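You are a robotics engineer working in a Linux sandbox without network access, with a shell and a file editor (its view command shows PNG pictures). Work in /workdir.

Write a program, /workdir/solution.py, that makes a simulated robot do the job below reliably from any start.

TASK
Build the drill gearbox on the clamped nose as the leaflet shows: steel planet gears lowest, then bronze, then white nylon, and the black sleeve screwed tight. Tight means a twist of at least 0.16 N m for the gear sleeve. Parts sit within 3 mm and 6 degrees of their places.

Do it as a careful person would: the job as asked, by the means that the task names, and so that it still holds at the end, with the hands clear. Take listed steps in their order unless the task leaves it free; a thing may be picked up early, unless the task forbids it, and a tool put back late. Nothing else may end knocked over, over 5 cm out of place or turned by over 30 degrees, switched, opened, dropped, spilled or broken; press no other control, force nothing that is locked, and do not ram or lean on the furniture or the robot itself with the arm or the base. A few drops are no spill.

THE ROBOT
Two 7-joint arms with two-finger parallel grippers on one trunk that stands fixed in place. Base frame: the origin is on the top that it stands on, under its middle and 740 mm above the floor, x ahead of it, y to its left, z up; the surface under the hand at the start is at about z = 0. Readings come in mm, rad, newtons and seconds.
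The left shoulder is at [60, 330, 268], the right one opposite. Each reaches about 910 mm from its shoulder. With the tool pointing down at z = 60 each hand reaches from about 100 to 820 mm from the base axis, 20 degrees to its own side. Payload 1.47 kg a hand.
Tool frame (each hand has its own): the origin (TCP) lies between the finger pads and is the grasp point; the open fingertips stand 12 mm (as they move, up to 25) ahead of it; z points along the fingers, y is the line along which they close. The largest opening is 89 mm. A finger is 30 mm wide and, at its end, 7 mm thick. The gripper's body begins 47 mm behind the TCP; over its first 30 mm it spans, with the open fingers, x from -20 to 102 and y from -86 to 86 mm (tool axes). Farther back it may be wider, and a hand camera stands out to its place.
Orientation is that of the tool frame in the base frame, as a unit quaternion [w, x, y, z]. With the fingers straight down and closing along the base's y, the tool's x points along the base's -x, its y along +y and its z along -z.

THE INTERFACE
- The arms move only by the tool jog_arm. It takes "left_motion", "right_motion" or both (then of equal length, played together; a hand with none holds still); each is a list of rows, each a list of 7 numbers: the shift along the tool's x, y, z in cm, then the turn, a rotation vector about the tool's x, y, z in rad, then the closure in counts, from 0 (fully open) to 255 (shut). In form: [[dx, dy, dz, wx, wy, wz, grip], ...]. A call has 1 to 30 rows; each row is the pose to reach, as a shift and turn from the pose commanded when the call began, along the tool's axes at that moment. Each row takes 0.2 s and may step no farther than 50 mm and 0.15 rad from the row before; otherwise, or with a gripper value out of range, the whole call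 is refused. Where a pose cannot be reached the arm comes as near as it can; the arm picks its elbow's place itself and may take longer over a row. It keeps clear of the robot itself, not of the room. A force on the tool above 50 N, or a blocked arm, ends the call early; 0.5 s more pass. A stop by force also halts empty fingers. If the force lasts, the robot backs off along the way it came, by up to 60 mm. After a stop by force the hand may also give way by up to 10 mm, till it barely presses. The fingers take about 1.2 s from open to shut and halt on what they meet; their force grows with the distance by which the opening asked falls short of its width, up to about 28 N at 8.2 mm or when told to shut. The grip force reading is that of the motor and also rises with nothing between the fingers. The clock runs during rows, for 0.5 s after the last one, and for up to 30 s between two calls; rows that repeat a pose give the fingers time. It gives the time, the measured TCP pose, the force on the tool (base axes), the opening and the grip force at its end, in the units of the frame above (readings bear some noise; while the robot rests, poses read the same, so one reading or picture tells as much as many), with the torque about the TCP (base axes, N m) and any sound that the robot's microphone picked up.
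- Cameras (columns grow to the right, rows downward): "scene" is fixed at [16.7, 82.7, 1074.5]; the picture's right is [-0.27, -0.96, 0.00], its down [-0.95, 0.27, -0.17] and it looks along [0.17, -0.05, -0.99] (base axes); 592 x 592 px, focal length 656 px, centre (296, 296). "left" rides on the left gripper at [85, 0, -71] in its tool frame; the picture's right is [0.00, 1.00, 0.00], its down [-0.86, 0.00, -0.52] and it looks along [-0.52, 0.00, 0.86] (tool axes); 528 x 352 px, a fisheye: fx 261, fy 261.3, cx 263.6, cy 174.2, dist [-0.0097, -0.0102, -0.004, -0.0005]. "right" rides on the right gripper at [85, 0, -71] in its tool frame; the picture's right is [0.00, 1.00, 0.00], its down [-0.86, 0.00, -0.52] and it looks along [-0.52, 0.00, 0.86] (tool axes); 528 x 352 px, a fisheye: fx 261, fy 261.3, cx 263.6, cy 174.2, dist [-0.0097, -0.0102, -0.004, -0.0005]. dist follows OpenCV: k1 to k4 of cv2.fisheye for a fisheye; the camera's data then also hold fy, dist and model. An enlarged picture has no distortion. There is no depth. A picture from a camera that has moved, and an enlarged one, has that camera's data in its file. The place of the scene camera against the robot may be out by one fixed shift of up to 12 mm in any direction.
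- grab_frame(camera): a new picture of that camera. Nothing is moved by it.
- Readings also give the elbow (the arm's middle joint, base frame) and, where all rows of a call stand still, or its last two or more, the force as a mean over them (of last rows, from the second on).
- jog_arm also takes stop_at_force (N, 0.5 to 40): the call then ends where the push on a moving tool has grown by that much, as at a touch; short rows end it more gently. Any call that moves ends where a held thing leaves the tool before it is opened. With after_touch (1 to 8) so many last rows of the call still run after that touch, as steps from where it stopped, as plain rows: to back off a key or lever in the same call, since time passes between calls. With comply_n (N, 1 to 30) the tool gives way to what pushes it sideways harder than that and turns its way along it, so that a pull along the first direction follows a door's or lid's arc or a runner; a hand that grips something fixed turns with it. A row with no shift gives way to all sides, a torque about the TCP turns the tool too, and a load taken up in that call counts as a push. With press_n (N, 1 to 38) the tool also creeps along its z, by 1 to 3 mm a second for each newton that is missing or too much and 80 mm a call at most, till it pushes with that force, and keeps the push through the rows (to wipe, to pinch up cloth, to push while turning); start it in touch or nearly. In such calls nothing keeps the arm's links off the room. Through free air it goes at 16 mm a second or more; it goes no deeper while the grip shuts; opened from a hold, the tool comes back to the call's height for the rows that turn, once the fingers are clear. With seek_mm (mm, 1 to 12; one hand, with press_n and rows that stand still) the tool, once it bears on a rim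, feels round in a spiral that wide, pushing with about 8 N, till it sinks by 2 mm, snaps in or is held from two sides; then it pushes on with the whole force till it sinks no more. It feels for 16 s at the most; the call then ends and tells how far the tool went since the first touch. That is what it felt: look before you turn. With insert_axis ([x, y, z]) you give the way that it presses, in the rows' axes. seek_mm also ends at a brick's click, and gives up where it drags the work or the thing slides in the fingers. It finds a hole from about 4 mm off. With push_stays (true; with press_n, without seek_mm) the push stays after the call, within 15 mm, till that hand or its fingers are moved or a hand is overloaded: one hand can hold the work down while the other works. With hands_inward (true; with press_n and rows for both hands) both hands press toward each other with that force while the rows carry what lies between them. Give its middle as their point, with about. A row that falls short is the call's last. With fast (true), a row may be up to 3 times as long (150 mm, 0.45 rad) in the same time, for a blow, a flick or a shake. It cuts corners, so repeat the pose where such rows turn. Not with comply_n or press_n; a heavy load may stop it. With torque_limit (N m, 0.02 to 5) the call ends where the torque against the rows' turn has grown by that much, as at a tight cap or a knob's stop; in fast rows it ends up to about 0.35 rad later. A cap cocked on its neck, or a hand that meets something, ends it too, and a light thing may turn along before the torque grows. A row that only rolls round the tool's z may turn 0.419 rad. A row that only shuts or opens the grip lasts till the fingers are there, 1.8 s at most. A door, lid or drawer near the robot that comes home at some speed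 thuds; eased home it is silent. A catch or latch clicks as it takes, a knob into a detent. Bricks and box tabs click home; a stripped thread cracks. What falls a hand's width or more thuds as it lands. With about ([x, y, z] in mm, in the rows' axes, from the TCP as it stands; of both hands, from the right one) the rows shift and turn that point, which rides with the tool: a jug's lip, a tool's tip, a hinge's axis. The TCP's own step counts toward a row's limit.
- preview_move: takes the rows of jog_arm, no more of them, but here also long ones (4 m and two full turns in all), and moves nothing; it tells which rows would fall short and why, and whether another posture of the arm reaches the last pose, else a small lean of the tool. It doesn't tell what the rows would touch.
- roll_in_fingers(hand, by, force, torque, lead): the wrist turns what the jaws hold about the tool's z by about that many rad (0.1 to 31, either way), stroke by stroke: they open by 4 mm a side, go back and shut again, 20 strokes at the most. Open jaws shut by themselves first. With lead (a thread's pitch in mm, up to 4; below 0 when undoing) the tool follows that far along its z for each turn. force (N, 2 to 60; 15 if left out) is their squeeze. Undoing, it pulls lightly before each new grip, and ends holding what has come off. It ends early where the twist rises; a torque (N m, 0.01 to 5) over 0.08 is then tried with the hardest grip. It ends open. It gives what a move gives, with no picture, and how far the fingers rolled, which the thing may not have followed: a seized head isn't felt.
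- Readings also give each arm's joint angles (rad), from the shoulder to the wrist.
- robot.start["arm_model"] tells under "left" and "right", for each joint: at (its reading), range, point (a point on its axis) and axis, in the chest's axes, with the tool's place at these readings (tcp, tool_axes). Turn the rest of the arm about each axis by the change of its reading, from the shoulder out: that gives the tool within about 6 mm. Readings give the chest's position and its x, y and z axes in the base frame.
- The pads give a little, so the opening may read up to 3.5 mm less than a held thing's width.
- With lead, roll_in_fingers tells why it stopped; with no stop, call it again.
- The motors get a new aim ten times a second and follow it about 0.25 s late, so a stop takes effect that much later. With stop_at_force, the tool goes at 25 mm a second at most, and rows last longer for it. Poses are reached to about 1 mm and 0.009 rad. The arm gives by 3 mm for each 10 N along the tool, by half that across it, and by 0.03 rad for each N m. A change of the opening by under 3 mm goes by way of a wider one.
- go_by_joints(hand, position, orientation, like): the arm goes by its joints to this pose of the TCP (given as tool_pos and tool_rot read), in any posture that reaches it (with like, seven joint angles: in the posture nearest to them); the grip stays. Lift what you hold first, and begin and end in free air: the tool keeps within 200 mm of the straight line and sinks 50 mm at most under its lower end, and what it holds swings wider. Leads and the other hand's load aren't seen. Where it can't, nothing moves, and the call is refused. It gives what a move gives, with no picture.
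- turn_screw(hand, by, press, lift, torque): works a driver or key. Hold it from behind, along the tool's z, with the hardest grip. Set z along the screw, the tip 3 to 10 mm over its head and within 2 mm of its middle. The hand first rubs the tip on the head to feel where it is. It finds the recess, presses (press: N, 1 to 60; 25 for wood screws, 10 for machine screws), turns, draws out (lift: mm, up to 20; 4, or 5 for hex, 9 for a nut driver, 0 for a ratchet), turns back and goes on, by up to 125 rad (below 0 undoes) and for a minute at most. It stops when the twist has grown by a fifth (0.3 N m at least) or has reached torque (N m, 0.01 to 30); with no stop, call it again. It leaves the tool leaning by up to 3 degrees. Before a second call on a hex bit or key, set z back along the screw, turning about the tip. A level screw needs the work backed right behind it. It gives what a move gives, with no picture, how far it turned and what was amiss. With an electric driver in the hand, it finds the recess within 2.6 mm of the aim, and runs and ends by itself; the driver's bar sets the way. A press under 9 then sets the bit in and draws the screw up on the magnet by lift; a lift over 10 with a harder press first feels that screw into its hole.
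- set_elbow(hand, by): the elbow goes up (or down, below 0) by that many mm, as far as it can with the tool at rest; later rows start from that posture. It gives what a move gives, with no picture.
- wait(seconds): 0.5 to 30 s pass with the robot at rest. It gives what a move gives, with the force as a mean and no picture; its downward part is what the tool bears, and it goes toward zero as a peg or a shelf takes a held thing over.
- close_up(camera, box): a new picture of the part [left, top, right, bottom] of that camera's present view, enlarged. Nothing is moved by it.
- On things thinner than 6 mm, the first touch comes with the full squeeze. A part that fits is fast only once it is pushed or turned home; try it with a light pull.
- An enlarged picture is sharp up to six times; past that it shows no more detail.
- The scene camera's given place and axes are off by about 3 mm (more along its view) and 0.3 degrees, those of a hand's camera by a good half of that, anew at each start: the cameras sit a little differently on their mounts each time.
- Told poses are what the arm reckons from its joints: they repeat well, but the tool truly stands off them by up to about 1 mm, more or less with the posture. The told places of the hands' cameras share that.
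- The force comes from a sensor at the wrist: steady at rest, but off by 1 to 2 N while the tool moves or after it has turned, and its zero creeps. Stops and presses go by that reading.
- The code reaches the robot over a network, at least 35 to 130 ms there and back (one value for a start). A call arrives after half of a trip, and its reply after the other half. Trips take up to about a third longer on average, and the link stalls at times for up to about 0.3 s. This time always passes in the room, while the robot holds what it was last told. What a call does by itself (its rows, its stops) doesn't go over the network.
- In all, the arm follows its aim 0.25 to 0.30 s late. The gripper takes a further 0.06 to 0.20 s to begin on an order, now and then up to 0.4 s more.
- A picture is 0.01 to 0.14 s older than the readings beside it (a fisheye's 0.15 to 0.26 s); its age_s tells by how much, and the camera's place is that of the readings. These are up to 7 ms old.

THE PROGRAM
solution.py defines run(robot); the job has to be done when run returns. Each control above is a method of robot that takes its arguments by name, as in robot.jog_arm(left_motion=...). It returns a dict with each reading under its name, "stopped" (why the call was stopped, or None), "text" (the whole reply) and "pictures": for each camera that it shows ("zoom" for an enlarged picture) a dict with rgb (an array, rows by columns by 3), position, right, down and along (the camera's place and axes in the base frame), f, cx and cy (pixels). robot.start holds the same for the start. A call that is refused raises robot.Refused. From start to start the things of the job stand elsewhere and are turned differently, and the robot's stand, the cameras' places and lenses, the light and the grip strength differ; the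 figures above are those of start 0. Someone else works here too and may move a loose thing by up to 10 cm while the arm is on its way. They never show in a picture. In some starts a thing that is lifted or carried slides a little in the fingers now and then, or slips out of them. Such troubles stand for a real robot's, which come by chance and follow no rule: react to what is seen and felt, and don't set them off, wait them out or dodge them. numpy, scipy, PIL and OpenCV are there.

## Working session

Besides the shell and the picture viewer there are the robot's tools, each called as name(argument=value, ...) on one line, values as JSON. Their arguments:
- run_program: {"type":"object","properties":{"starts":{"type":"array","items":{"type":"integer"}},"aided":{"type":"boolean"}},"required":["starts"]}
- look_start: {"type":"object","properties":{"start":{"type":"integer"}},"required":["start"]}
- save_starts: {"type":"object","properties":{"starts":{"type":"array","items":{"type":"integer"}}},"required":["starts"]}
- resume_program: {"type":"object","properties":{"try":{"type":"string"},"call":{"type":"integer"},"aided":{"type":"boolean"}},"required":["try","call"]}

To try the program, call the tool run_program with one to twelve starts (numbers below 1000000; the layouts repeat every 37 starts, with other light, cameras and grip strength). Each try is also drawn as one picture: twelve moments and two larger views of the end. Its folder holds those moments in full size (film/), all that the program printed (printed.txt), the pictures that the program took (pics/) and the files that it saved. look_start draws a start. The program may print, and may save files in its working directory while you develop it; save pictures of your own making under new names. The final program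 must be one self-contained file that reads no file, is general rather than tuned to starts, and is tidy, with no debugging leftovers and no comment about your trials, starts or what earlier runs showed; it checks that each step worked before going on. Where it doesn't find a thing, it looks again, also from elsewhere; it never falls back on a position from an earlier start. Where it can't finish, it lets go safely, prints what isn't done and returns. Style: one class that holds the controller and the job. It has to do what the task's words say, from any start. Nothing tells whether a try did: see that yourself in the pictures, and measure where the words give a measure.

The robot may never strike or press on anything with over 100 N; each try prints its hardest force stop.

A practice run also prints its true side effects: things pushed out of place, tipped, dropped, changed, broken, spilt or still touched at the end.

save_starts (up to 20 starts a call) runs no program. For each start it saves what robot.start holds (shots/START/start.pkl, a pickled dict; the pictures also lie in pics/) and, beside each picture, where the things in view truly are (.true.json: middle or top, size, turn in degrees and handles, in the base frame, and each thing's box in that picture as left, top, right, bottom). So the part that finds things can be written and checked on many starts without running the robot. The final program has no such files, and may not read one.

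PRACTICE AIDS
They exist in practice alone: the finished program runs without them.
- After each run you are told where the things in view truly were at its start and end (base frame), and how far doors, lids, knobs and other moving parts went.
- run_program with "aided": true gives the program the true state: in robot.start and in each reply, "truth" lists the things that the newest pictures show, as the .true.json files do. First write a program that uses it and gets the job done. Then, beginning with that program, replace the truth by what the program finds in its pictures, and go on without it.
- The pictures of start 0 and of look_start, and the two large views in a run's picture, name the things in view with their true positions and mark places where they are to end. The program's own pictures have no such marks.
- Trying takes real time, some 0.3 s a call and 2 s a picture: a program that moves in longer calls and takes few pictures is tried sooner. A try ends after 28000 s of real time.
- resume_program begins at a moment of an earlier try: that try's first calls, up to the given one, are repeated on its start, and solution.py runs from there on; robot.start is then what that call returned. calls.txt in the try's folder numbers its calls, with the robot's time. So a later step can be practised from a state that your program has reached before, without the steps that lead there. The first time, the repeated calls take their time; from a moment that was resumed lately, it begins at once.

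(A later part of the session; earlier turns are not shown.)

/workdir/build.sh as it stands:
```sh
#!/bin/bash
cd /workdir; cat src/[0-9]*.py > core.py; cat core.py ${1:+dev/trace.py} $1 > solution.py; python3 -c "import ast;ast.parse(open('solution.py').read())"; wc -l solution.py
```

```bash
cd /workdir && cat src/7_planner.py; cat dev/trace.py dev/e9.py dev/off.py tools_truth.py
```

```text
    # ------------------------------------------------------------ planning

    def placement(self, hand, shape, in_hand, targets):
        """The best way to set a part, held so, onto one of some targets; None if there is none.

        The tool's pose in it is that with the part right home; it is let go by release above that.
        """
        upright = inverse(in_hand)
        hinge = unit(upright[:3, 1] * [1, 1, 0])
        opened = gripper(round(shape.width + LET_GO))
        choices = []
        for target, tilt in ((target, tilt) for target in targets for tilt in target.tilts):
            tools = spin(Z, compass(24)) @ spin(hinge, tilt) @ upright
            parts = tools[0] @ in_hand
            tools[:, :3, 3] += target.place - Z * lowest(parts, shape.skin)
            if tilt_of(tools[0]) < np.pi - MOST_LEAN:
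                continue
            joints, reached = solve(self.arms[hand], tools)
            costs = 0.8 * (np.pi - tilt_of(tools[0])) + 0.3 * abs(tilt) + self.effort(hand, joints) + target.cost
            costs += 0.25 * (tools[:, :2, 0] @ unit(target.place - self.nose.pose[:3, 3] * [1, 1, 0] - Z * target.place[2])[:2] + 1) * target.on_pin
            choices += [(costs[k], tools[k], joints[k], target) for k in np.flatnonzero(reached)]
        best = None
        for cost, tool, joints, target in sorted(choices, key=lambda choice: choice[0]):
            if best and cost >= best.cost:
                break
            releases = np.array(target.releases, float)
            raised = frame(np.outer(releases, Z)) @ tool
            gaps = np.minimum(self.clearance(hand, raised, opened.skin, target.skip), lowest(raised, opened.corners))
            totals = cost + target.haste * (releases - releases[0]) + 0.15 * np.maximum(2.5 - gaps, 0) + 100 * (gaps < 0.6)
            k = totals.argmin()
            above = frame(np.outer([0.5, 1], Z) * target.hover) @ tool
            if (totals[k] < (best.cost if best else 100) and self.clearance(hand, above, opened.coarse).min() > 2
                    and solve(self.arms[hand], above, joints)[1].all() and self.arm_fits(hand, joints[None])[0]):
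                best = SimpleNamespace(cost=totals[k], tool=tool, release=releases[k], target=target)
        return best

    def plan(self, thing, targets, skip=()):
        """The best grasp of a thing with which it can be set onto one of the targets, or None."""
        shape, axis = thing.shape, thing.pose[:3, 2]
        level = unit(np.cross(Z, axis) if abs(axis[2]) < 0.997 else np.cross(axis, X))
        base = thing.pose.copy()
        base[:3, :2] = np.column_stack([np.cross(level, axis), level])
        lean, side = (grid.ravel() for grid in np.meshgrid(wrap(compass(24)), [0, -6, 6, -8.5, 8.5, -11.5, 11.5]))
        pad = np.outer(side, X) + Z * (fingertip(shape.width) - shape.bite)
        holds = frame(Z * shape.hold) @ spin(Y, lean) @ spin(X, np.pi) @ frame(-pad)
        tools = (base @ spin(Z, compass(24))[:, None] @ holds).reshape(-1, 4, 4)
        hold = np.arange(len(tools)) % len(holds)
        closed = gripper(round(shape.width))
        slant, skew, floor = np.pi - tilt_of(tools), np.abs(tools[:, 2, 1]), lowest(tools, closed.corners)
        costs = 0.6 * slant + 2 * skew + (0.004 * side ** 2 / shape.width * 14)[hold] + 0.15 * np.maximum(2.5 - floor, 0)
        order = np.flatnonzero((slant < MOST_LEAN) & (skew < 0.55) & (floor > 0.9))
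        placements, choices = {}, []
        for hand in HANDS:
            joints, reached = solve(self.arms[hand], tools[order])
            totals = costs[order] + self.effort(hand, joints) + 0.8 * np.maximum(np.abs(lean[hold[order]]) - targets[0].slack, 0)
            choices += [(totals[k], hand, order[k], joints[k]) for k in np.flatnonzero(reached)]
        best = None
        for bound, hand, k, joints in sorted(choices, key=lambda choice: choice[0]):
            if best and bound >= best.cost - 0.25:
                break
            key = hand, hold[k]
            if placements.get(key, True) is None or any(self.tried(thing, tools[k], hand)):
                continue
            grasp = self.try_grasp(hand, thing, tools[k], joints, skip)
            if grasp is None:
                continue
            if key not in placements:
                placements[key] = self.placement(hand, shape, inverse(holds[hold[k]]), targets)
            if placements[key]:
                grasp.cost += costs[k] + self.effort(hand, joints[None])[0] + placements[key].cost
                best = grasp if best is None or grasp.cost < best.cost else best
        return best

    def tried(self, thing, tool, hand):
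        """For each grasp of a thing that failed: whether this one is much the same."""
        return [hand == used and length(turn_of(inverse(failed) @ tool)) < 0.2 for used, failed in thing.failures]

    def try_grasp(self, hand, thing, tool, joints, skip):
        """A grasp at this tool pose with the best opening and its cost, or None if something is in the way."""
        shape = thing.shape
        if self.clearance(hand, tool, gripper(round(shape.width + 5)).coarse, [thing, *skip])[0] < 0.8:
            return None
        back = 30 + fingertip(shape.width) - apply(inverse(tool) @ thing.pose, shape.skin)[:, 2].min()
        way = tool @ frame(np.outer([0, 0.15, 0.3, 0.5, 0.75, 1], -Z * back))
        closed = gripper(round(shape.width))
        squeezed = self.clearance(hand, tool, closed.skin, [thing, *skip])[0]
        carried = apply(inverse(tool) @ thing.pose, shape.skin)
        best = None
        for gap, cost in ((4.5, 0), (2.5, 0.35)):
            opened = gripper(round(shape.width + 2 * gap))
            room = min(self.clearance(hand, way[:2], opened.skin, [thing, *skip]).min(), squeezed + 1.5,
                       self.clearance(hand, way[2:], opened.coarse, [thing, *skip]).min())
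            cost += 0.12 * max(6 - room, 0) + 0.4 * max(2 - room, 0)
            if room > 0.8 and (best is None or cost < best.cost):
                best = SimpleNamespace(cost=cost, hand=hand, tool=tool, standoff=way[-1], opening=shape.width + 2 * gap)
        if best is None or distance(gripper(round(best.opening)), np.eye(4), carried).min() < 0.5:
            return None
        lifted = frame(Z * LIFT) @ way[:4]
        eye = apply(way[-1], CAMERA[:3, 3])
        unseen = np.any([hidden(*other, apply(thing.pose, shape.skin[::5]), eye, 0) for other in self.blockers(tool[:3, 3], [thing, *skip])] or [[0]], 0)
        best.cost += 2 * max(unseen.mean() - 0.25, 0)
        fits = (self.clearance(hand, lifted, carried, [thing, *skip]).min() > -1 and unseen.mean() < 0.7
                and self.clearance(hand, lifted, closed.coarse, [thing, *skip]).min() > 0.5
                and solve(self.arms[hand], way[-1], joints)[1][0] and self.arm_fits(hand, joints[None])[0])
        return best if fits else None

    # ------------------------------------------------------------ picking

    def holds(self, hand, shape):
        return -4 < self.opening(hand) - shape.width < 2.5

    def inspect(self, hand, thing):
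        """Looks closely at a loose thing and corrects its pose. Tells whether it is there."""
        shape = thing.shape
        middle = apply(thing.pose, shape.middle)
        view = self.picture(hand, middle, shape.size + 9)
        blockers = self.blockers(middle, [thing])
        pose, support = locate(view, shape, [thing.pose], spread(9, 1), [4, 4, 1.5, 0.08, 0.08, 0.3], blockers)
        if tilt_of(pose) < 0.05 and abs(pose[2, 3]) < 2.5:
            standing = moved(pose, -Z * pose[2, 3], leaning(pose, frame()))
            pose, support = refine([view], shape, pose, [4, 4, 0.4, 0.004, 0.004, 0.3], (0.6, 0.3), blockers, expected=standing)
        if support < SEEN:
            return False
        thing.pose = pose
        return True

    def pick(self, thing, targets):
        """Picks a thing up so that it can be set onto one of the targets. Returns the hand, or None if no grasp does."""
        grasp = self.plan(thing, targets)
        for _ in range(4):
            if grasp is None:
                return None
            self.travel(grasp.hand, grasp.standoff, grasp.opening)
            if not self.inspect(grasp.hand, thing):
                self.forget(thing)
                raise RuntimeError(f"the {thing.kind} isn't where it was")
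            looked, grasp = grasp, self.plan(thing, targets)
            if grasp and grasp.hand == looked.hand:
                change = inverse(looked.standoff) @ grasp.standoff
                if length(change[:3, 3]) < 25 and length(turn_of(change)) < 0.3:
                    break
        else:
            raise RuntimeError(f"the {thing.kind} looks different each time")
        hand, shape = grasp.hand, thing.shape
        self.order[hand] = closure(grasp.opening)
        above = grasp.tool @ frame(-Z * (length((grasp.standoff - grasp.tool)[:3, 3]) - 24))
        self.move(hand, above)
        self.settle(hand, above)
        blocked = self.move(hand, grasp.tool, step=5, rest=1, stop_at_force=6)
        if not blocked or length((grasp.tool - self.tool(hand))[:3, 3]) < 1.5:
            self.grip(hand, -1)
        if self.order[hand] < 255 or not self.holds(hand, shape):
            thing.failures.append((hand, grasp.tool))
            self.grip(hand, grasp.opening)
            self.move(hand, grasp.standoff)
            raise RuntimeError(f"the fingers didn't close on the {thing.kind}")
        thing.in_hand = inverse(self.tool(hand)) @ thing.pose
        thing.in_hand[1, 3] -= apply(thing.in_hand, Z * shape.hold)[1]
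        self.forget(thing)
        self.load[hand] = thing
        lifted = moved(self.tool(hand), Z * LIFT)
        away = moved(grasp.standoff, Z * LIFT)
        self.follow(hand, between(self.tool(hand), lifted, 6) + between(lifted, away, 15))
        self.check_load(hand)
        return hand

    def forget(self, thing):
        self.things = [other for other in self.things if other is not thing]

    def check_load(self, hand):
        if not self.holds(hand, self.load[hand].shape):
            raise RuntimeError(f"the {self.load[hand].kind} slipped out")

    def measure_load(self, hand, view):
        """Corrects where the held thing sits in the fingers from a view. Returns by how far it was out."""
        thing = self.load[hand]
        shape, axes = thing.shape, view.tool[:3, :3]
        expected = view.tool @ thing.in_hand
        pivot = apply(expected, Z * shape.hold)
        near = np.array([across * axes[:, 1] + down * axes[:, 2] for across in (-0.7, 0, 0.7) for down in np.arange(-2, 2.1, 0.7)])
        pose, support = locate(view, shape, [expected], near, [0.6, 1, 0.8, 0.03, 0.06, 0.3], basis=axes)
        if support < 0.65:
            wide = np.array([across * axes[:, 1] + down * axes[:, 2] for across in (-1, 0, 1) for down in np.arange(-14, 14.1, 0.7)])
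            guesses = [moved(expected, [0, 0, 0], axes[:, 1] * swing, pivot) for swing in (0, -0.1, 0.1, -0.2, 0.2, -0.35, 0.35, -0.5, 0.5)]
            slid, better = locate(view, shape, guesses, wide, [3, 1, 5, 0.05, 0.3, 0.3], basis=axes)
            if better > support:
                pose, support = slid, better
        if support < SEEN:
            raise RuntimeError(f"the {thing.kind} can't be made out in the fingers")
        thing.in_hand = inverse(view.tool) @ pose
        return pose

    # ------------------------------------------------------------ setting down

    def aim(self, hand, target):
        """Measures the held part and its seat in one picture. Returns the tool's pose with the part home."""
        thing = self.load[hand]
        shape = thing.shape
        held = self.tool(hand) @ thing.in_hand
        points = np.vstack([apply(held, shape.skin), target.landmarks])
        middle = (points.min(0) + points.max(0)) / 2
        view = self.picture(hand, middle, length(points - middle).max() * 0.9 + 4)
        held = self.measure_load(hand, view)
        place = self.sight(view, target, [(shape, held)])
        return moved(view.tool, place - held[:3, 3], leaning(held, frame()), held[:3, 3])

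    def sight(self, view, target, blockers):
        """Where a seat is, as one view has it."""
        base = target.base
        blockers = blockers + self.blockers(target.place, [base, self.clamp])
        doubt = [1.5, 1.5, 0.6, 0.015, 0.015, 0.3] if base.shape.folds else [1, 1, 0.6, 0.004, 0.004, 0.01]
        pose, support = locate(view, base.shape, [base.pose], spread(2, 0.7), doubt, blockers)
        if support > SEEN:
            if base.shape.folds:
                turns = pose @ spin(Z, compass(3))
                pose = turns[(turns[:, :3, 0] @ base.pose[:3, 0]).argmax()]
            self.carry_along(base, pose)
        return apply(base.pose, target.local)

    def carry_along(self, base, pose):
        """Takes a seated part to a new pose, and the gears on its pins with it."""
        for thing in self.things:
            if getattr(thing, "base", None) is base and thing.kind == "gear":
                thing.pose = pose @ inverse(base.pose) @ thing.pose
        base.pose = pose

    def insert(self, hand, targets):
        """Lowers the held part onto a seat till it is in far enough. Returns that target."""
        thing = self.load[hand]
        shape = thing.shape
        way = self.placement(hand, shape, thing.in_hand, targets)
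        if way is None:
            raise RuntimeError(f"the {thing.kind} can't be seated as it is held")
        target = way.target
        self.travel(hand, moved(way.tool, Z * target.hover))
        for across, along in MISSES:
            self.check_load(hand)
            home = self.aim(hand, target)
            home = moved(home, across * home[:3, 1] + along * unit(np.cross(home[:3, 1], Z)))
            poised = moved(home, Z * (shape.entry + 2.5))
            self.move(hand, poised, step=10)
            self.settle(hand, poised)
            self.move(hand, moved(home, Z * way.release), step=1.5 if shape.entry < 12 else 4, rest=1, stop_at_force=4)
            self.check_load(hand)
            height = (self.tool(hand) - home)[2, 3]
            LOG('insert', thing.kind, 'release', way.release, 'height %.2f' % height, P6(thing.in_hand))
            if height < max(shape.enough, way.release + 1):
                return target
            self.move(hand, moved(home, Z * target.hover), step=10, rest=3)
        raise RuntimeError(f"the {thing.kind} doesn't go in")

    def let_go(self, hand, rise):
        """Opens the fingers a little and takes them up and away."""
        thing, self.load[hand] = self.load[hand], None
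        thing.pose = self.tool(hand) @ thing.in_hand
        self.things.append(thing)
        self.grip(hand, thing.shape.width + LET_GO)
        self.move(hand, moved(self.tool(hand), Z * rise), step=12, rest=3)
        return thing

    def seats(self, kind, base):
        """The free seats for a kind of part on a seated one."""
        shape = SHAPES[kind]
        places = [Z * SEAT_LEVELS[kind]]
        if kind == "gear":
            top = base.shape.solids[1].top
            taken = [thing.pose[:3, 3] for thing in self.things if getattr(thing, "base", None) is base]
            places = [pin + Z * top for pin in PINS if all(length(apply(base.pose, pin + Z * top) - at) > 10 for at in taken)]
        elif kind == "carrier":
            places = [Z * base.shape.solids[1].top]
        rim = apply(base.pose, base.shape.skin[base.shape.skin[:, 2] > base.shape.skin[:, 2].max() - 13])
        lowest_release = {"gear": 2.5, "carrier": 1, "spindle": 2, "washer": 2}.get(kind, -2)
        return [SimpleNamespace(base=base, local=place, place=apply(base.pose, place), tilts=[0], cost=0, slack=0, skip=(),
                                on_pin=kind == "gear", landmarks=rim, hover=shape.entry + HOVER[kind],
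                                releases=np.linspace(lowest_release, max(shape.enough - 0.5, lowest_release), 8), haste=0.5 / shape.enough)
                for place in places]


# ================= development tracing (not part of the final program)
import time as _time, pickle as _pickle
np.set_printoptions(precision=2, suppress=True, linewidth=200)
_log = None
def LOG(*a):
    global _log
    if _log is None: _log = open('log.txt', 'w')
    print(*a, file=_log); _log.flush()
def P6(T):
    if T is None: return 'None'
    return '[%.1f %.1f %.1f|tilt %.1f yaw %.0f]' % (*T[:3, 3], np.degrees(tilt_of(T)), np.degrees(np.arctan2(T[1, 0], T[0, 0])))
_call = GearboxBuilder.call
_T0 = _time.time(); _N = [0]; _spent = {}
def _traced(self, control, **k):
    t = _time.time(); r = _call(self, control, **k); _N[0] += 1; dt = _time.time() - t
    _spent[control] = _spent.get(control, 0) + dt
    if 'truth' in r: self.truth = r['truth']
    if control in ('close_up', 'grab_frame'): return r
    h = k.get('hand') or ('left' if 'left_motion' in k else 'right')
    extra = [l for l in r['text'].split('\n') if not l.startswith(('left_', 'right_', 'clock', 'chest')) and 'joints allow' not in l]
    extra = [l.replace('the force on the tool changed by as much as was asked', 'TOUCH').replace('(right hand)', '').replace('(left hand)', '') for l in extra]
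    rr = self.readings
    LOG('  #%d %s %s n%d %.1fs' % (_N[0], control[:4], h[0], len(k.get(h + '_motion', [])), dt), P6(self.tool(h) @ spin(X, np.pi)), 'F', rr[h + '_wrist_force'], 'Tz', rr[h + '_wrist_torque'][2], 'w', rr[h + '_gripper_width'], rr[h + '_finger_force'], 'q3 %.2f' % rr[h + '_joint angles'][2], extra or '')
    return r
GearboxBuilder.call = _traced
_picture = GearboxBuilder.picture
def _saved(self, hand, point, radius):
    v = _picture(self, hand, point, radius); v.n = _N[0]
    _pickle.dump(dict(eye=v.eye, axes=v.axes, f=v.f, centre=v.centre, tool=v.tool, width=v.width, hand=hand, point=point, truth=getattr(self, 'truth', None)), open('v%03d.pkl' % _N[0], 'wb'))
    return v
GearboxBuilder.picture = _saved
KIND = {'output spindle': 'spindle', 'planet carrier': 'carrier', 'ring gear': 'ring', 'thrust washer': 'washer', 'drill motor': 'motor', 'gear sleeve': 'sleeve'}

def from_truth(b, i, nose):
    import sys; sys.path.insert(0, '/workdir')
    from tools_truth import truth
    def thing(kind, pose, metal=None):
        t = SimpleNamespace(kind=kind, shape=SHAPES[kind], pose=pose, metal=metal, failures=[]); b.things.append(t); return t
    b.nose = thing('nose', frame([*nose, 0])); b.clamp = thing('clamp', frame([*nose, 0]))
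    for t in truth(i):
        kind = KIND.get(t['name'], 'gear')
        th = thing(kind, frame([*t['centre'][:2], 25.3 if kind == 'washer' else 0], Z * np.radians(t['yaw'])), t['name'].split()[0])
        if kind == 'washer': thing('block', frame([*t['centre'][:2], 0], Z * -0.047))
        if kind == 'carrier' and t['tilt'] > 20:
            th.pose = frame([t['centre'][0], t['centre'][1], 10.5]) @ spin(X, -0.56) @ frame(-Z * 10.5)
def parts(b, kind, metal=None):
    return [t for t in b.things if t.kind == kind and metal in (None, t.metal) and not hasattr(t, 'base')]
def verify(b, hand, th, target):
    seat = frame(apply(target.base.pose, target.local))
    view = b.picture(hand, apply(seat, th.shape.middle), th.shape.size + 14)
    pose, support = locate(view, th.shape, [seat], spread(2, .7, X, Y), [1, 1, 2, .05, .05, .3], b.blockers(seat[:3, 3], [th, b.clamp]))
    LOG('VERIFY', th.kind, P6(pose), 'seat', P6(seat), '%.2f' % support, [(t['name'][:8], t['centre'], t['tilt']) for t in (getattr(b, 'truth', None) or []) if t['centre'][2] > 45][-2:])
    th.pose = pose; th.base = target.base
def step(b, kind, base, metal=None):
    th = parts(b, kind, metal)[0]; t = _time.time()
    hand = b.pick(th, b.seats(kind, base)); LOG('picked', kind, hand, P6(th.pose), P6(th.in_hand))
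    target = b.insert(hand, b.seats(kind, base))
    b.let_go(hand, 25 + (th.shape.skin[:, 2].max() - th.shape.hold)); verify(b, hand, th, target); LOG('step took %.1f' % (_time.time() - t), _spent)
    return th
def dump(b, name):
    _pickle.dump(dict(things=b.things, mount=b.mount, order=b.order, working=b.working, parked=b.parked, nose=b.nose, clamp=b.clamp), open(name + '.pkl', 'wb')); LOG('DUMP', name, _N[0])
def restore(b, path):
    b.__dict__.update(_pickle.load(open(path, 'rb')))
    for t in b.things: t.shape = SHAPES[t.kind]
def run(robot):
    b=GearboxBuilder(robot); from_truth(b,0,(220,-20))
    b.things.append(SimpleNamespace(kind='x',shape=make_shape([brick((425,700),(-300,300),(0,60)),brick((460,700),(-300,300),(0,120)),brick((500,700),(-300,300),(0,260))]),pose=frame())); SHAPES['x']=b.things[-1].shape
    for h in HANDS: b.park(h)
    for h in HANDS[::-1]: b.calibrate(h); LOG('cal',h,b.mount[h],P6(b.nose.pose))
    base=step(b,'spindle',b.nose); dump(b,'s1')
    for k in range(3): step(b,'gear',base,'steel')
    dump(b,'s2')
    base=step(b,'carrier',base); dump(b,'s3')
import sys,glob,pickle,json,time,os
sys.path.insert(0,'/workdir')
from core import *
import core
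from mont import mont
np.set_printoptions(precision=2,suppress=True,linewidth=200)
def load(run):
    out={}
    pngs=sorted(glob.glob(f'/workdir/runs/{run}/pics/*zoom*.png'),key=lambda f:int(os.path.basename(f).split('_')[0]))
    pk=sorted(glob.glob(f'/workdir/runs/{run}/v*.pkl'),key=lambda f:int(os.path.basename(f)[1:-4]))
    pngs=pngs[len(pngs)-len(pk):]
    for f,g in zip(pk,pngs):
        d=pickle.load(open(f,'rb'))
        v=SimpleNamespace(rgb=np.float32(cv2.imread(g)[...,::-1]),eye=d['eye'],axes=d['axes'],f=d['f'],centre=d['centre'],tool=d['tool'],hand=gripper(round(d['width'])),fields={},side=d['hand'],point=d['point'],truth=d.get('truth'),n=int(os.path.basename(f)[1:-4]),png=g,width=d['width'])
        out[v.n]=v
    return out
def show(v,items,s=1.0,gamma=1.0,text=None,spacing=1.0):
    im=np.uint8(255*(v.rgb[...,::-1]/255)**gamma); im=cv2.resize(im,None,fx=s,fy=s,interpolation=cv2.INTER_CUBIC)
    for it in items:
        shape,pose=it[:2]; col=it[2] if len(it)>2 else (0,0,255)
        pts,_=outline(v,shape,pose,spacing,[(v.hand,v.tool)])
        for p in (project(v,pts)+.5)*s:
            if 0<=p[0]<im.shape[1] and 0<=p[1]<im.shape[0]: im[int(p[1]):int(p[1])+1+(s>1),int(p[0]):int(p[0])+1+(s>1)]=col
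    cv2.putText(im,str(getattr(v,'n',''))+' '+(text or ''),(3,14),0,.5,(0,255,255),1)
    return im
def P6(T): return '[%.2f %.2f %.2f|tilt %.1f yaw %.1f]'%(*T[:3,3],np.degrees(tilt_of(T)),np.degrees(np.arctan2(T[1,0],T[0,0])))
import json,glob,numpy as np
def truth(i):
    out=[]
    for f in sorted(glob.glob(f'/workdir/shots/{i}/pics/*.true.json')):
        for t in json.load(open(f))['things']:
            if not any(o['name']==t['name'] and o['centre']==t['centre'] for o in out): out.append(t)
    return out
if __name__=='__main__':
  for i in range(37):
    T=truth(i)
    print('==',i,len(T))
    for t in T:
        if 'planet gear' in t['name'] and t['tilt']==0 and t['centre'][2]==5: continue
        print('   ',t['name'],t['centre'],'yaw',t['yaw'],'tilt',t['tilt'],t['foot_top_z'],[k for k in t if k not in('name','centre','size','yaw','tilt','foot_top_z','box')] or '')
```

```bash
cd /workdir && sed -i 's/width=v.width,/width=self.opening(hand),/' dev/trace.py && ./build.sh dev/e9.py && ls runs && ls shots/0 shots/0/pics && cat shots/0/pics/000_scene.true.json | head -c 1500
```

```text
1089 solution.py
003_start10
004_start10
004_start17
004_start2
005_start0
006_start0
007_start0
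008_start0
009_start0
010_start0
011_start0
012_start10
013_start0
014_start0
shots/0:
pics
start.pkl

shots/0/pics:
000_left.json
000_left.png
000_left.true.json
000_right.json
000_right.png
000_right.true.json
000_scene.json
000_scene.png
000_scene.true.json
{"time_s": 0.0, "things": [{"name": "output spindle", "centre": [169.0, 143.0, 27.0], "size": [38.0, 38.0, 53.0], "yaw": -38.0, "tilt": 0, "foot_top_z": [0.0, 53.0], "box": [222, 319, 246, 343]}, {"name": "steel planet gear", "centre": [290.0, 186.0, 5.0], "size": [14.0, 13.0, 9.0], "yaw": 80.0, "tilt": 0, "foot_top_z": [0.0, 9.0], "box": [188, 266, 198, 276]}, {"name": "steel planet gear", "centre": [284.0, 111.0, 5.0], "size": [14.0, 13.0, 9.0], "yaw": 76.0, "tilt": 0, "foot_top_z": [0.0, 9.0], "box": [232, 257, 242, 267]}, {"name": "steel planet gear", "centre": [324.0, 166.0, 5.0], "size": [14.0, 13.0, 9.0], "yaw": -68.0, "tilt": 0, "foot_top_z": [0.0, 9.0], "box": [194, 244, 204, 254]}, {"name": "planet carrier", "centre": [179.0, -118.0, 11.0], "size": [38.0, 38.0, 21.0], "yaw": 151.0, "tilt": 32, "foot_top_z": [-12.0, 34.0], "box": [376, 273, 398, 296]}, {"name": "bronze planet gear", "centre": [253.0, 144.0, 5.0], "size": [14.0, 13.0, 9.0], "yaw": 51.0, "tilt": 0, "foot_top_z": [0.0, 9.0], "box": [218, 280, 228, 290]}, {"name": "bronze planet gear", "centre": [214.0, 80.0, 5.0], "size": [14.0, 13.0, 9.0], "yaw": 100.0, "tilt": 0, "foot_top_z": [0.0, 9.0], "box": [261, 292, 271, 302]}, {"name": "bronze planet gear", "centre": [111.0, 160.0, 5.0], "size": [14.0, 13.0, 9.0], "yaw": -148.0, "tilt": 0, "foot_top_z": [0.0, 9.0], "box": [230, 365, 240, 375]}, {"name": "planet carrier", "centre": [111.0, -200.0, 11.0], "size": [38.0, 38.0, 21.0], "yaw": 17.0, "tilt": 0, "foot
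```

run_program(starts=[0], aided=true)

```text
start 0: the program ran to its end; ended at 247 s after 128 calls; force stops 0; side effects: none; picture: runs/015_start0/film.png
truly, at the start (base frame, mm): output spindle middle [169.0, 143.0, 27.0], turned -38.0 degrees; steel planet gear middle [290.0, 186.0, 5.0], turned 80.0 degrees; steel planet gear middle [284.0, 111.0, 5.0], turned 76.0 degrees; steel planet gear middle [324.0, 166.0, 5.0], turned -68.0 degrees; planet carrier middle [179.0, -118.0, 11.0], turned 151.0 degrees; bronze planet gear middle [253.0, 144.0, 5.0], turned 51.0 degrees; bronze planet gear middle [214.0, 80.0, 5.0], turned 100.0 degrees; bronze planet gear middle [111.0, 160.0, 5.0], turned -148.0 degrees; planet carrier middle [111.0, -200.0, 11.0], turned 17.0 degrees; nylon planet gear middle [354.0, 219.0, 5.0], turned -40.0 degrees; nylon planet gear middle [257.0, 280.0, 5.0], turned 151.0 degrees; nylon planet gear middle [183.0, 145.0, 5.0], turned -143.0 degrees; ring gear middle [133.0, 57.0, 22.0], turned 5.0 degrees; thrust washer middle [276.0, -169.0, 27.0], turned 87.0 degrees; drill motor middle [387.0, -67.0, 38.0], turned -49.0 degrees; gear sleeve middle [43.0, 201.0, 29.0], turned 110.0 degrees
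truly, at the end (base frame, mm): output spindle middle [220.0, -20.0, 49.0], turned -65.0 degrees; steel planet gear middle [207.0, -19.0, 72.0], turned 51.0 degrees; steel planet gear middle [226.0, -32.0, 72.0], turned -178.0 degrees; steel planet gear middle [228.0, -9.0, 72.0], turned -161.0 degrees; planet carrier middle [220.0, -19.0, 78.0], turned 165.0 degrees; bronze planet gear middle [253.0, 144.0, 5.0], turned 51.0 degrees; bronze planet gear middle [214.0, 80.0, 5.0], turned 100.0 degrees; bronze planet gear middle [111.0, 160.0, 5.0], turned -148.0 degrees; planet carrier middle [111.0, -200.0, 11.0], turned 17.0 degrees; nylon planet gear middle [354.0, 219.0, 5.0], turned -40.0 degrees; nylon planet gear middle [257.0, 280.0, 5.0], turned 151.0 degrees; nylon planet gear middle [183.0, 145.0, 5.0], turned -143.0 degrees; ring gear middle [133.0, 57.0, 22.0], turned 5.0 degrees; thrust washer middle [276.0, -169.0, 27.0], turned 87.0 degrees; drill motor middle [387.0, -67.0, 38.0], turned -49.0 degrees; gear sleeve middle [43.0, 201.0, 29.0], turned 110.0 degrees
```

```bash
cd /workdir && cut -c1-260 runs/015_start0/log.txt
```

```text
  #1 jog_ l n23 1.9s [286.6 646.7 327.8|tilt 0.1 yaw 55] F [1.4, -0.3, 0.7] Tz 0.01 w 88.8 0.0 q3 -0.18 
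  #2 jog_ r n30 2.6s [395.4 -579.9 325.6|tilt 0.6 yaw -11] F [0.1, -0.3, 0.1] Tz 0.07 w 88.8 0.0 q3 -0.42 
  #3 jog_ r n10 1.1s [287.1 -646.8 329.6|tilt 0.4 yaw -54] F [0.1, -0.4, -0.1] Tz 0.07 w 88.8 0.0 q3 -0.52 
  #4 jog_ r n28 2.2s [202.5 -2.7 150.1|tilt 10.4 yaw -45] F [0.1, -0.2, 0.0] Tz 0.06 w 88.8 0.0 q3 0.65 
  #6 jog_ r n19 1.6s [208.6 -41.0 149.0|tilt 10.5 yaw 60] F [0.0, -0.3, 0.2] Tz 0.06 w 88.8 0.1 q3 0.47 
  #8 jog_ r n19 1.6s [243.3 -27.0 149.1|tilt 10.6 yaw 165] F [0.1, -0.1, -0.3] Tz 0.03 w 88.8 0.1 q3 0.29 
cal right [ 0.29  0.66 -1.54] [219.3 -18.6 0.0|tilt 0.0 yaw 0]
  #10 jog_ r n30 2.7s [387.2 -528.3 309.1|tilt 1.7 yaw -10] F [0.0, 0.0, -0.3] Tz 0.07 w 88.8 0.0 q3 -0.30 
  #11 jog_ r n10 1.2s [287.0 -647.3 328.6|tilt 0.2 yaw -54] F [0.1, -0.1, -0.2] Tz 0.07 w 88.8 0.1 q3 -0.45 
  #12 jog_ l n30 2.5s [368.0 86.3 264.8|tilt 8.4 yaw -130] F [0.6, -0.3, 0.1] Tz 0.01 w 88.8 0.1 q3 0.45 
  #13 jog_ l n14 1.4s [244.1 -18.0 148.9|tilt 10.6 yaw 180] F [0.0, -0.2, 0.0] Tz 0.01 w 88.8 0.2 q3 0.63 
  #15 jog_ l n22 1.8s [206.5 2.2 149.3|tilt 10.6 yaw -60] F [1.1, -0.6, 0.6] Tz 0.02 w 88.8 0.2 q3 0.87 
  #17 jog_ l n19 1.7s [202.0 -35.8 148.6|tilt 10.2 yaw 45] F [1.1, -0.5, 0.8] Tz -0.02 w 88.8 0.1 q3 1.07 
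cal left [ 0.14 -0.45  0.58] [220.1 -20.6 0.0|tilt 0.0 yaw 0]
  #19 jog_ l n28 2.6s [287.5 647.2 327.4|tilt 0.3 yaw 54] F [1.2, -0.5, 0.4] Tz 0.0 w 88.8 0.0 q3 -0.24 
  #20 jog_ r n30 2.6s [173.5 149.6 232.4|tilt 0.4 yaw 75] F [0.0, 0.3, 0.2] Tz 0.06 w 47.4 0.1 q3 0.68 
  #21 jog_ r n7 0.9s [168.8 142.8 107.6|tilt 0.3 yaw 75] F [-0.3, -0.1, -0.5] Tz 0.07 w 47.4 0.0 q3 0.64 
  #23 jog_ r n4 0.7s [168.9 145.3 83.5|tilt 0.6 yaw 60] F [-0.2, -0.3, -0.1] Tz 0.07 w 47.4 0.1 q3 0.58 
  #24 jog_ r n2 0.4s [168.3 144.7 84.4|tilt 0.3 yaw 60] F [-0.1, -0.7, -0.3] Tz 0.07 w 47.4 0.1 q3 0.57 
  #25 jog_ r n6 0.7s [168.8 144.8 61.2|tilt 0.3 yaw 60] F [0.2, 0.4, -0.3] Tz 0.0 w 47.4 0.1 q3 0.55 
  #26 jog_ r n1 0.8s [168.9 144.8 62.1|tilt 0.3 yaw 60] F [0.2, 0.1, 2.4] Tz 0.0 w 37.7 28.1 q3 0.55 
  #27 jog_ r n6 1.1s [168.1 144.8 118.4|tilt 0.3 yaw 60] F [-0.3, 0.4, -0.9] Tz -0.01 w 37.7 27.8 q3 0.61 
picked spindle right [168.3 144.6 1.1|tilt 0.2 yaw -38] [-0.2 0.1 61.0|tilt 179.8 yaw 98]
  #28 jog_ r n10 1.6s [219.9 -20.6 134.7|tilt 0.2 yaw 38] F [0.2, 0.2, -0.9] Tz 0.0 w 37.7 28.4 q3 0.44 
  #30 jog_ r n3 0.8s [221.6 -20.7 125.4|tilt 1.4 yaw 38] F [0.1, 0.6, -0.6] Tz 0.0 w 37.7 28.1 q3 0.43 
  #31 jog_ r n2 0.6s [220.9 -19.1 125.2|tilt 1.4 yaw 38] F [0.0, 0.2, -0.8] Tz 0.01 w 37.7 27.9 q3 0.43 
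  #32 jog_ r n2 0.6s [220.5 -19.8 125.3|tilt 1.4 yaw 38] F [0.0, 0.1, -1.0] Tz 0.0 w 37.7 27.5 q3 0.43 
  #33 jog_ r n11 1.7s [220.7 -19.9 89.4|tilt 1.4 yaw 38] F [0.4, 0.4, -0.4] Tz 0.0 w 37.7 28.3 q3 0.45 
insert spindle release 6.214285714285714 height 6.51 [-0.6 -0.5 60.8|tilt 178.7 yaw 98]
  #34 jog_ r n1 0.7s [220.7 -19.9 89.3|tilt 1.4 yaw 38] F [0.2, 0.6, 0.2] Tz 0.01 w 43.7 0.0 q3 0.45 
  #35 jog_ r n7 0.7s [220.3 -20.4 125.4|tilt 1.4 yaw 38] F [0.0, 0.3, -0.3] Tz 0.0 w 43.7 0.1 q3 0.43 
VERIFY spindle [218.7 -18.8 22.7|tilt 0.6 yaw 55] seat [219.0 -19.0 22.1|tilt 0.0 yaw 0] 0.80 [('output s', [220.0, -20.0, 49.0], 0)]
step took 21.4 {'jog_arm': 38.5722975730896, 'close_up': 6.602036714553833}
DUMP s1 36
  #37 jog_ r n10 1.2s [290.1 186.7 63.4|tilt 0.3 yaw 45] F [-0.1, 0.4, 0.2] Tz 0.0 w 23.7 0.0 q3 0.32 
  #39 jog_ r n5 0.8s [288.8 187.4 41.1|tilt 0.2 yaw 30] F [0.0, 0.3, 0.3] Tz 0.0 w 23.7 0.1 q3 0.27 
  #40 jog_ r n2 0.4s [289.9 187.1 41.1|tilt 0.3 yaw 30] F [0.0, 0.0, 0.1] Tz -0.01 w 23.7 0.1 q3 0.26 
  #41 jog_ r n2 0.4s [288.7 187.5 41.3|tilt 0.4 yaw 30] F [-0.1, 0.3, 0.3] Tz 0.0 w 23.7 0.1 q3 0.26 
  #42 jog_ r n2 0.4s [289.7 187.0 40.2|tilt 0.2 yaw 30] F [-0.2, 0.2, 0.3] Tz -0.01 w 23.7 0.1 q3 0.27 
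  #43 jog_ r n2 0.4s [289.8 187.0 40.2|tilt 0.2 yaw 30] F [0.0, 0.1, 0.3] Tz 0.0 w 23.7 0.1 q3 0.26 
  #44 jog_ r n4 0.7s [288.4 186.7 28.6|tilt 0.4 yaw 30] F [0.3, 0.3, 0.2] Tz -0.01 w 23.7 0.1 q3 0.25 
  #45 jog_ r n1 0.7s [288.6 186.7 29.6|tilt 0.4 yaw 30] F [0.6, 0.1, 0.2] Tz -0.01 w 14.1 28.2 q3 0.25 
  #46 jog_ r n5 0.9s [289.1 187.4 74.0|tilt 0.4 yaw 30] F [0.6, 0.2, -0.5] Tz -0.01 w 14.1 28.3 q3 0.28 
picked gear right [289.3 187.2 0.3|tilt 0.1 yaw 87] [0.7 -0.0 29.3|tilt 179.6 yaw -57]
  #47 jog_ r n10 1.6s [207.1 -17.5 117.0|tilt 0.3 yaw 3] F [0.6, 0.3, -0.3] Tz 0.0 w 14.1 27.5 q3 0.26 
  #49 jog_ r n3 0.7s [205.4 -19.2 108.6|tilt 0.3 yaw 3] F [0.1, 0.4, 0.2] Tz 0.0 w 14.1 27.5 q3 0.27 
  #50 jog_ r n2 0.5s [206.1 -18.3 107.1|tilt 0.1 yaw 3] F [0.5, 0.2, -0.2] Tz 0.01 w 14.1 27.5 q3 0.26 
  #51 jog_ r n2 0.5s [205.7 -19.5 108.1|tilt 0.1 yaw 3] F [0.4, 0.3, -0.3] Tz 0.0 w 14.1 28.0 q3 0.26 
  #52 jog_ r n2 0.5s [206.8 -19.8 108.0|tilt 0.1 yaw 3] F [0.4, 0.3, -0.4] Tz 0.0 w 14.1 27.6 q3 0.26 
  #53 jog_ r n2 0.5s [205.9 -18.5 108.1|tilt 0.7 yaw 4] F [0.4, 0.2, -0.3] Tz 0.0 w 14.1 28.3 q3 0.26 
  #54 jog_ r n7 1.1s [206.1 -18.7 98.7|tilt 0.1 yaw 3] F [-0.1, 0.0, 0.5] Tz 0.0 w 14.1 28.0 q3 0.27 
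insert gear release 2.5 height 2.05 [0.4 -1.9 29.1|tilt 179.8 yaw -57]
  #55 jog_ r n1 0.7s [206.2 -18.7 98.7|tilt 0.2 yaw 3] F [0.1, 0.0, 0.5] Tz 0.01 w 20.0 0.1 q3 0.27 
  #56 jog_ r n6 0.7s [205.8 -18.5 125.6|tilt 0.2 yaw 3] F [0.0, 0.0, 0.2] Tz 0.0 w 20.0 0.1 q3 0.26 
VERIFY gear [206.5 -16.6 67.6|tilt 0.1 yaw 18] seat [206.5 -17.0 67.6|tilt 0.0 yaw 0] 0.95 [('output s', [220.0, -20.0, 49.0], 0), ('steel pl', [207.0, -18.0, 72.0], 0)]
step took 16.9 {'jog_arm': 51.33878755569458, 'close_up': 8.83485746383667}
  #58 jog_ r n8 1.7s [278.7 110.7 63.9|tilt 0.2 yaw 0] F [-0.3, -0.2, 0.0] Tz 0.0 w 22.9 0.0 q3 0.24 
  #60 jog_ r n3 1.6s [276.9 111.9 40.8|tilt 0.2 yaw 0] F [0.0, -0.1, 0.0] Tz 0.0 w 22.9 0.1 q3 0.23 
  #61 jog_ r n2 0.4s [276.8 112.6 40.8|tilt 0.5 yaw -0] F [-0.4, 0.0, 0.5] Tz 0.0 w 22.9 0.1 q3 0.23 
  #62 jog_ r n2 0.4s [277.9 112.4 40.8|tilt 0.2 yaw 0] F [0.3, 0.3, 0.0] Tz 0.0 w 22.9 0.0 q3 0.23 
  #63 jog_ r n2 0.4s [277.9 112.4 40.7|tilt 0.2 yaw -0] F [-0.2, 0.5, 0.1] Tz 0.0 w 22.9 0.1 q3 0.23 
  #64 jog_ r n2 0.6s [276.9 111.6 40.4|tilt 0.3 yaw 0] F [0.1, 0.3, 0.3] Tz 0.0 w 22.9 0.0 q3 0.23 
  #65 jog_ r n4 0.5s [277.5 112.6 29.0|tilt 0.2 yaw 0] F [-0.4, -0.3, 0.3] Tz 0.0 w 22.9 0.0 q3 0.23 
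  #66 jog_ r n1 0.8s [277.4 112.6 28.9|tilt 0.3 yaw 0] F [-0.5, -0.2, 0.0] Tz 0.01 w 13.7 28.4 q3 0.22 
  #67 jog_ r n5 1.2s [277.3 112.0 75.1|tilt 0.3 yaw -0] F [-0.1, 0.0, -0.2] Tz 0.0 w 13.7 27.9 q3 0.25 
picked gear right [283.4 112.3 0.2|tilt 0.1 yaw 82] [5.8 -0.0 28.7|tilt 179.7 yaw -82]
  #68 jog_ r n22 3.6s [228.9 -35.5 117.4|tilt 0.5 yaw 113] F [-0.3, 0.0, -0.3] Tz -0.03 w 13.7 28.6 q3 0.16 
  #70 jog_ r n3 0.9s [227.4 -36.9 108.1|tilt 0.8 yaw 113] F [-0.4, -0.2, -0.3] Tz -0.04 w 13.7 27.9 q3 0.16 
  #71 jog_ r n2 0.7s [227.7 -36.6 108.2|tilt 0.5 yaw 112] F [0.0, 0.2, -0.1] Tz -0.04 w 13.7 28.2 q3 0.16 
  #72 jog_ r n2 0.6s [227.7 -36.9 108.0|tilt 0.8 yaw 113] F [-0.4, 0.2, -0.2] Tz -0.03 w 13.7 27.8 q3 0.16 
  #73 jog_ r n7 1.1s [227.9 -37.3 103.2|tilt 0.7 yaw 113] F [-0.1, -0.4, 0.1] Tz -0.01 w 13.7 27.8 q3 0.17 ["stopped in row 5 : TOUCH; the commanded pose now lies on the row's line, as far along as the tool got"]
insert gear release 2.5 height 6.37 [7.5 -0.4 29.4|tilt 179.4 yaw -81]
  #74 jog_ r n5 1.0s [227.9 -37.0 118.4|tilt 0.5 yaw 112] F [0.1, 0.3, -0.4] Tz 0.0 w 13.7 28.1 q3 0.16 
  #76 jog_ r n4 0.9s [227.5 -37.5 107.6|tilt 0.5 yaw 112] F [0.5, -0.1, 0.1] Tz -0.01 w 13.7 28.0 q3 0.16 
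  #77 jog_ r n7 1.4s [227.8 -37.6 103.0|tilt 0.8 yaw 112] F [0.1, -0.5, 0.2] Tz 0.01 w 13.7 27.7 q3 0.17 ["stopped in row 6 : TOUCH; the commanded pose now lies on the row's line, as far along as the tool got"]
insert gear release 2.5 height 6.58 [8.3 -0.2 28.8|tilt 179.5 yaw -81]
  #78 jog_ r n5 1.0s [227.8 -37.2 118.1|tilt 0.4 yaw 112] F [-0.1, 0.3, -0.3] Tz 0.0 w 13.7 27.4 q3 0.16 
  #80 jog_ r n4 0.9s [227.9 -38.3 107.0|tilt 0.4 yaw 112] F [-0.2, 0.1, -0.1] Tz 0.01 w 13.7 27.6 q3 0.17 
  #81 jog_ r n7 1.2s [228.1 -38.9 98.7|tilt 0.3 yaw 112] F [0.3, -0.1, -0.4] Tz -0.01 w 13.7 27.9 q3 0.17 
insert gear release 2.5 height 2.64 [8.5 -0.1 28.4|tilt 179.5 yaw -81]
  #82 jog_ r n1 0.5s [228.2 -38.6 98.9|tilt 0.6 yaw 112] F [0.1, 0.2, 0.0] Tz -0.01 w 20.4 0.2 q3 0.17 
  #83 jog_ r n6 0.6s [227.9 -38.2 126.3|tilt 0.6 yaw 112] F [-0.1, 0.1, 0.1] Tz -0.01 w 20.4 0.2 q3 0.16 
VERIFY gear [224.9 -30.6 67.6|tilt 0.2 yaw 8] seat [224.5 -29.7 67.8|tilt 0.0 yaw 0] 0.95 [('steel pl', [207.0, -19.0, 72.0], 0), ('steel pl', [226.0, -32.0, 72.0], 0)]
step took 32.1 {'jog_arm': 73.51133823394775, 'close_up': 12.642787456512451}
  #85 jog_ r n30 4.8s [288.8 -647.8 327.9|tilt 0.3 yaw -54] F [0.0, -0.1, -0.3] Tz 0.01 w 20.4 0.1 q3 -0.59 
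  #86 jog_ r n1 0.5s [286.9 -647.1 327.6|tilt 0.3 yaw -54] F [0.0, 0.0, 0.0] Tz 0.01 w 20.4 0.0 q3 -0.58 
  #87 jog_ l n26 2.1s [317.4 170.7 64.0|tilt 0.3 yaw -30] F [1.3, -0.5, 0.6] Tz 0.01 w 22.9 0.1 q3 0.51 
  #89 jog_ l n5 1.8s [319.5 169.7 40.6|tilt 0.5 yaw -45] F [1.4, -0.6, 0.3] Tz 0.0 w 22.9 0.0 q3 0.50 
  #90 jog_ l n2 0.6s [319.4 169.8 40.6|tilt 0.3 yaw -45] F [1.5, -0.4, 0.3] Tz 0.01 w 22.9 0.1 q3 0.50 
  #91 jog_ l n4 0.5s [318.8 170.0 29.0|tilt 0.3 yaw -45] F [0.5, 0.1, 0.1] Tz 0.0 w 22.9 0.0 q3 0.50 
  #92 jog_ l n1 1.0s [318.9 170.0 29.2|tilt 0.4 yaw -45] F [0.2, 0.1, 0.3] Tz 0.0 w 14.1 27.8 q3 0.50 
  #93 jog_ l n5 0.9s [319.9 169.7 74.9|tilt 0.3 yaw -45] F [-0.2, 0.0, -0.2] Tz 0.0 w 14.1 27.7 q3 0.46 
picked gear left [323.6 165.7 0.3|tilt 0.0 yaw -61] [6.2 -0.0 28.9|tilt 179.6 yaw 16]
  #94 jog_ l n18 2.3s [232.1 -2.6 118.3|tilt 0.8 yaw -134] F [-0.8, 0.4, -0.3] Tz 0.0 w 14.1 28.0 q3 0.54 
  #96 jog_ l n4 0.9s [231.8 -5.9 106.9|tilt 0.6 yaw -134] F [-0.7, 0.2, -0.3] Tz 0.0 w 14.1 28.0 q3 0.56 
  #97 jog_ l n2 0.8s [231.9 -5.8 106.8|tilt 0.3 yaw -134] F [-0.5, 0.2, -0.6] Tz 0.0 w 14.1 27.7 q3 0.56 
  #98 jog_ l n7 1.0s [232.3 -5.8 102.9|tilt 0.3 yaw -134] F [-0.1, 0.3, 0.4] Tz 0.0 w 14.1 28.0 q3 0.56 ["stopped in row 5 : TOUCH; the commanded pose now lies on the row's line, as far along as the tool got"]
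insert gear release 2.5 height 6.81 [6.2 0.0 28.6|tilt 179.7 yaw 16]
  #99 jog_ l n5 1.0s [231.3 -5.1 118.0|tilt 0.3 yaw -134] F [-0.1, -0.1, 0.1] Tz 0.0 w 14.1 27.7 q3 0.55 
  #101 jog_ l n4 0.8s [232.1 -6.0 107.3|tilt 0.3 yaw -134] F [-0.1, -0.2, 0.4] Tz 0.0 w 14.1 27.8 q3 0.56 
  #102 jog_ l n2 0.5s [232.0 -6.0 107.4|tilt 0.6 yaw -134] F [0.0, 0.3, 0.3] Tz 0.0 w 14.1 28.3 q3 0.56 
  #103 jog_ l n2 0.5s [231.3 -5.4 107.1|tilt 0.3 yaw -134] F [-0.1, 0.2, 0.2] Tz 0.0 w 14.1 27.7 q3 0.56 
  #104 jog_ l n2 0.5s [232.4 -5.7 106.9|tilt 0.5 yaw -134] F [0.2, -0.1, 0.2] Tz 0.0 w 14.1 27.4 q3 0.56 
  #105 jog_ l n2 0.5s [231.3 -5.4 106.9|tilt 0.3 yaw -134] F [-0.1, 0.0, 0.1] Tz 0.0 w 14.1 27.9 q3 0.55 
  #106 jog_ l n7 1.1s [231.9 -6.0 103.1|tilt 0.3 yaw -134] F [-0.1, 0.3, 0.4] Tz 0.01 w 14.1 27.7 q3 0.56 ["stopped in row 5 : TOUCH; the commanded pose now lies on the row's line, as far along as the tool got"]
insert gear release 2.5 height 7.07 [6.4 0.2 28.5|tilt 179.7 yaw 16]
  #107 jog_ l n5 1.1s [231.3 -5.6 117.9|tilt 0.6 yaw -134] F [0.0, 0.1, 0.0] Tz 0.0 w 14.1 27.9 q3 0.55 
  #109 jog_ l n4 0.9s [232.4 -5.3 107.0|tilt 0.3 yaw -134] F [0.0, -0.1, -0.4] Tz 0.01 w 14.1 28.2 q3 0.55 
  #110 jog_ l n2 0.5s [232.6 -5.2 106.8|tilt 0.3 yaw -134] F [0.0, -0.1, 0.0] Tz 0.01 w 14.1 27.7 q3 0.55 
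  #111 jog_ l n7 1.2s [231.8 -4.6 98.2|tilt 0.9 yaw -134] F [0.0, 0.1, 0.0] Tz 0.01 w 14.1 27.6 q3 0.56 
insert gear release 2.5 height 2.41 [6.4 0.0 28.3|tilt 179.6 yaw 16]
  #112 jog_ l n1 0.5s [231.8 -4.6 98.2|tilt 0.9 yaw -134] F [0.1, 0.1, 0.0] Tz 0.0 w 19.6 0.1 q3 0.56 
  #113 jog_ l n6 0.7s [232.2 -4.9 125.1|tilt 0.9 yaw -134] F [-0.1, 0.0, 0.0] Tz 0.0 w 19.6 0.0 q3 0.55 
VERIFY gear [227.5 -9.5 67.7|tilt 0.2 yaw 6] seat [227.5 -10.1 67.4|tilt 0.0 yaw 0] 0.95 [('steel pl', [226.0, -32.0, 72.0], 0), ('steel pl', [228.0, -9.0, 72.0], 0)]
step took 44.5 {'jog_arm': 100.6580183506012, 'close_up': 16.255753993988037}
DUMP s2 114
  #115 jog_ l n10 1.3s [179.7 -108.8 81.0|tilt 2.3 yaw -90] F [0.5, -0.1, 0.2] Tz 0.0 w 46.6 0.1 q3 0.61 
  #117 jog_ l n3 0.7s [178.9 -112.4 59.5|tilt 1.3 yaw -90] F [0.4, 0.0, 0.1] Tz 0.0 w 46.6 0.0 q3 0.58 
  #118 jog_ l n2 0.4s [179.5 -112.5 59.1|tilt 0.9 yaw -90] F [0.4, 0.1, 0.3] Tz 0.0 w 46.6 0.1 q3 0.58 
  #119 jog_ l n7 0.8s [179.3 -113.1 34.1|tilt 1.0 yaw -90] F [0.0, -0.3, -0.1] Tz 0.01 w 46.6 0.0 q3 0.53 
  #120 jog_ l n1 1.0s [179.2 -113.1 34.3|tilt 1.0 yaw -90] F [-0.2, -0.2, 0.0] Tz 0.01 w 37.4 26.9 q3 0.53 
  #121 jog_ l n6 1.1s [179.7 -111.7 93.3|tilt 1.0 yaw -90] F [-0.1, -0.2, -0.9] Tz -0.01 w 37.4 27.4 q3 0.62 
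picked carrier left [179.4 -125.2 3.7|tilt 31.1 yaw 23] [11.6 0.1 30.8|tilt 149.9 yaw -113]
  #122 jog_ l n10 1.5s [221.0 -25.5 133.7|tilt 29.8 yaw -71] F [-0.3, -0.3, -0.6] Tz -0.03 w 37.4 26.9 q3 0.52 
  #124 jog_ l n5 1.0s [223.1 -26.5 110.6|tilt 30.1 yaw -71] F [-0.3, -0.3, -0.7] Tz -0.03 w 37.4 26.7 q3 0.51 
  #125 jog_ l n8 1.4s [222.8 -26.8 100.2|tilt 30.2 yaw -71] F [-0.3, 0.5, -0.2] Tz -0.01 w 37.4 26.4 q3 0.51 
insert carrier release 1.0 height 0.83 [10.6 0.7 31.1|tilt 149.8 yaw -113]
  #126 jog_ l n1 0.8s [222.8 -26.8 100.2|tilt 30.2 yaw -71] F [0.0, 0.1, -0.3] Tz 0.0 w 44.4 0.0 q3 0.51 
  #127 jog_ l n6 0.7s [222.9 -26.6 135.7|tilt 30.1 yaw -71] F [0.0, 0.4, -0.3] Tz 0.0 w 44.4 0.1 q3 0.52 
VERIFY carrier [220.6 -21.1 67.9|tilt 0.3 yaw 45] seat [220.3 -20.4 67.2|tilt 0.0 yaw 0] 0.65 [('steel pl', [228.0, -9.0, 72.0], 0), ('planet c', [220.0, -19.0, 78.0], 0)]
step took 15.5 {'jog_arm': 111.29555058479309, 'close_up': 18.636189460754395}
DUMP s3 128
```

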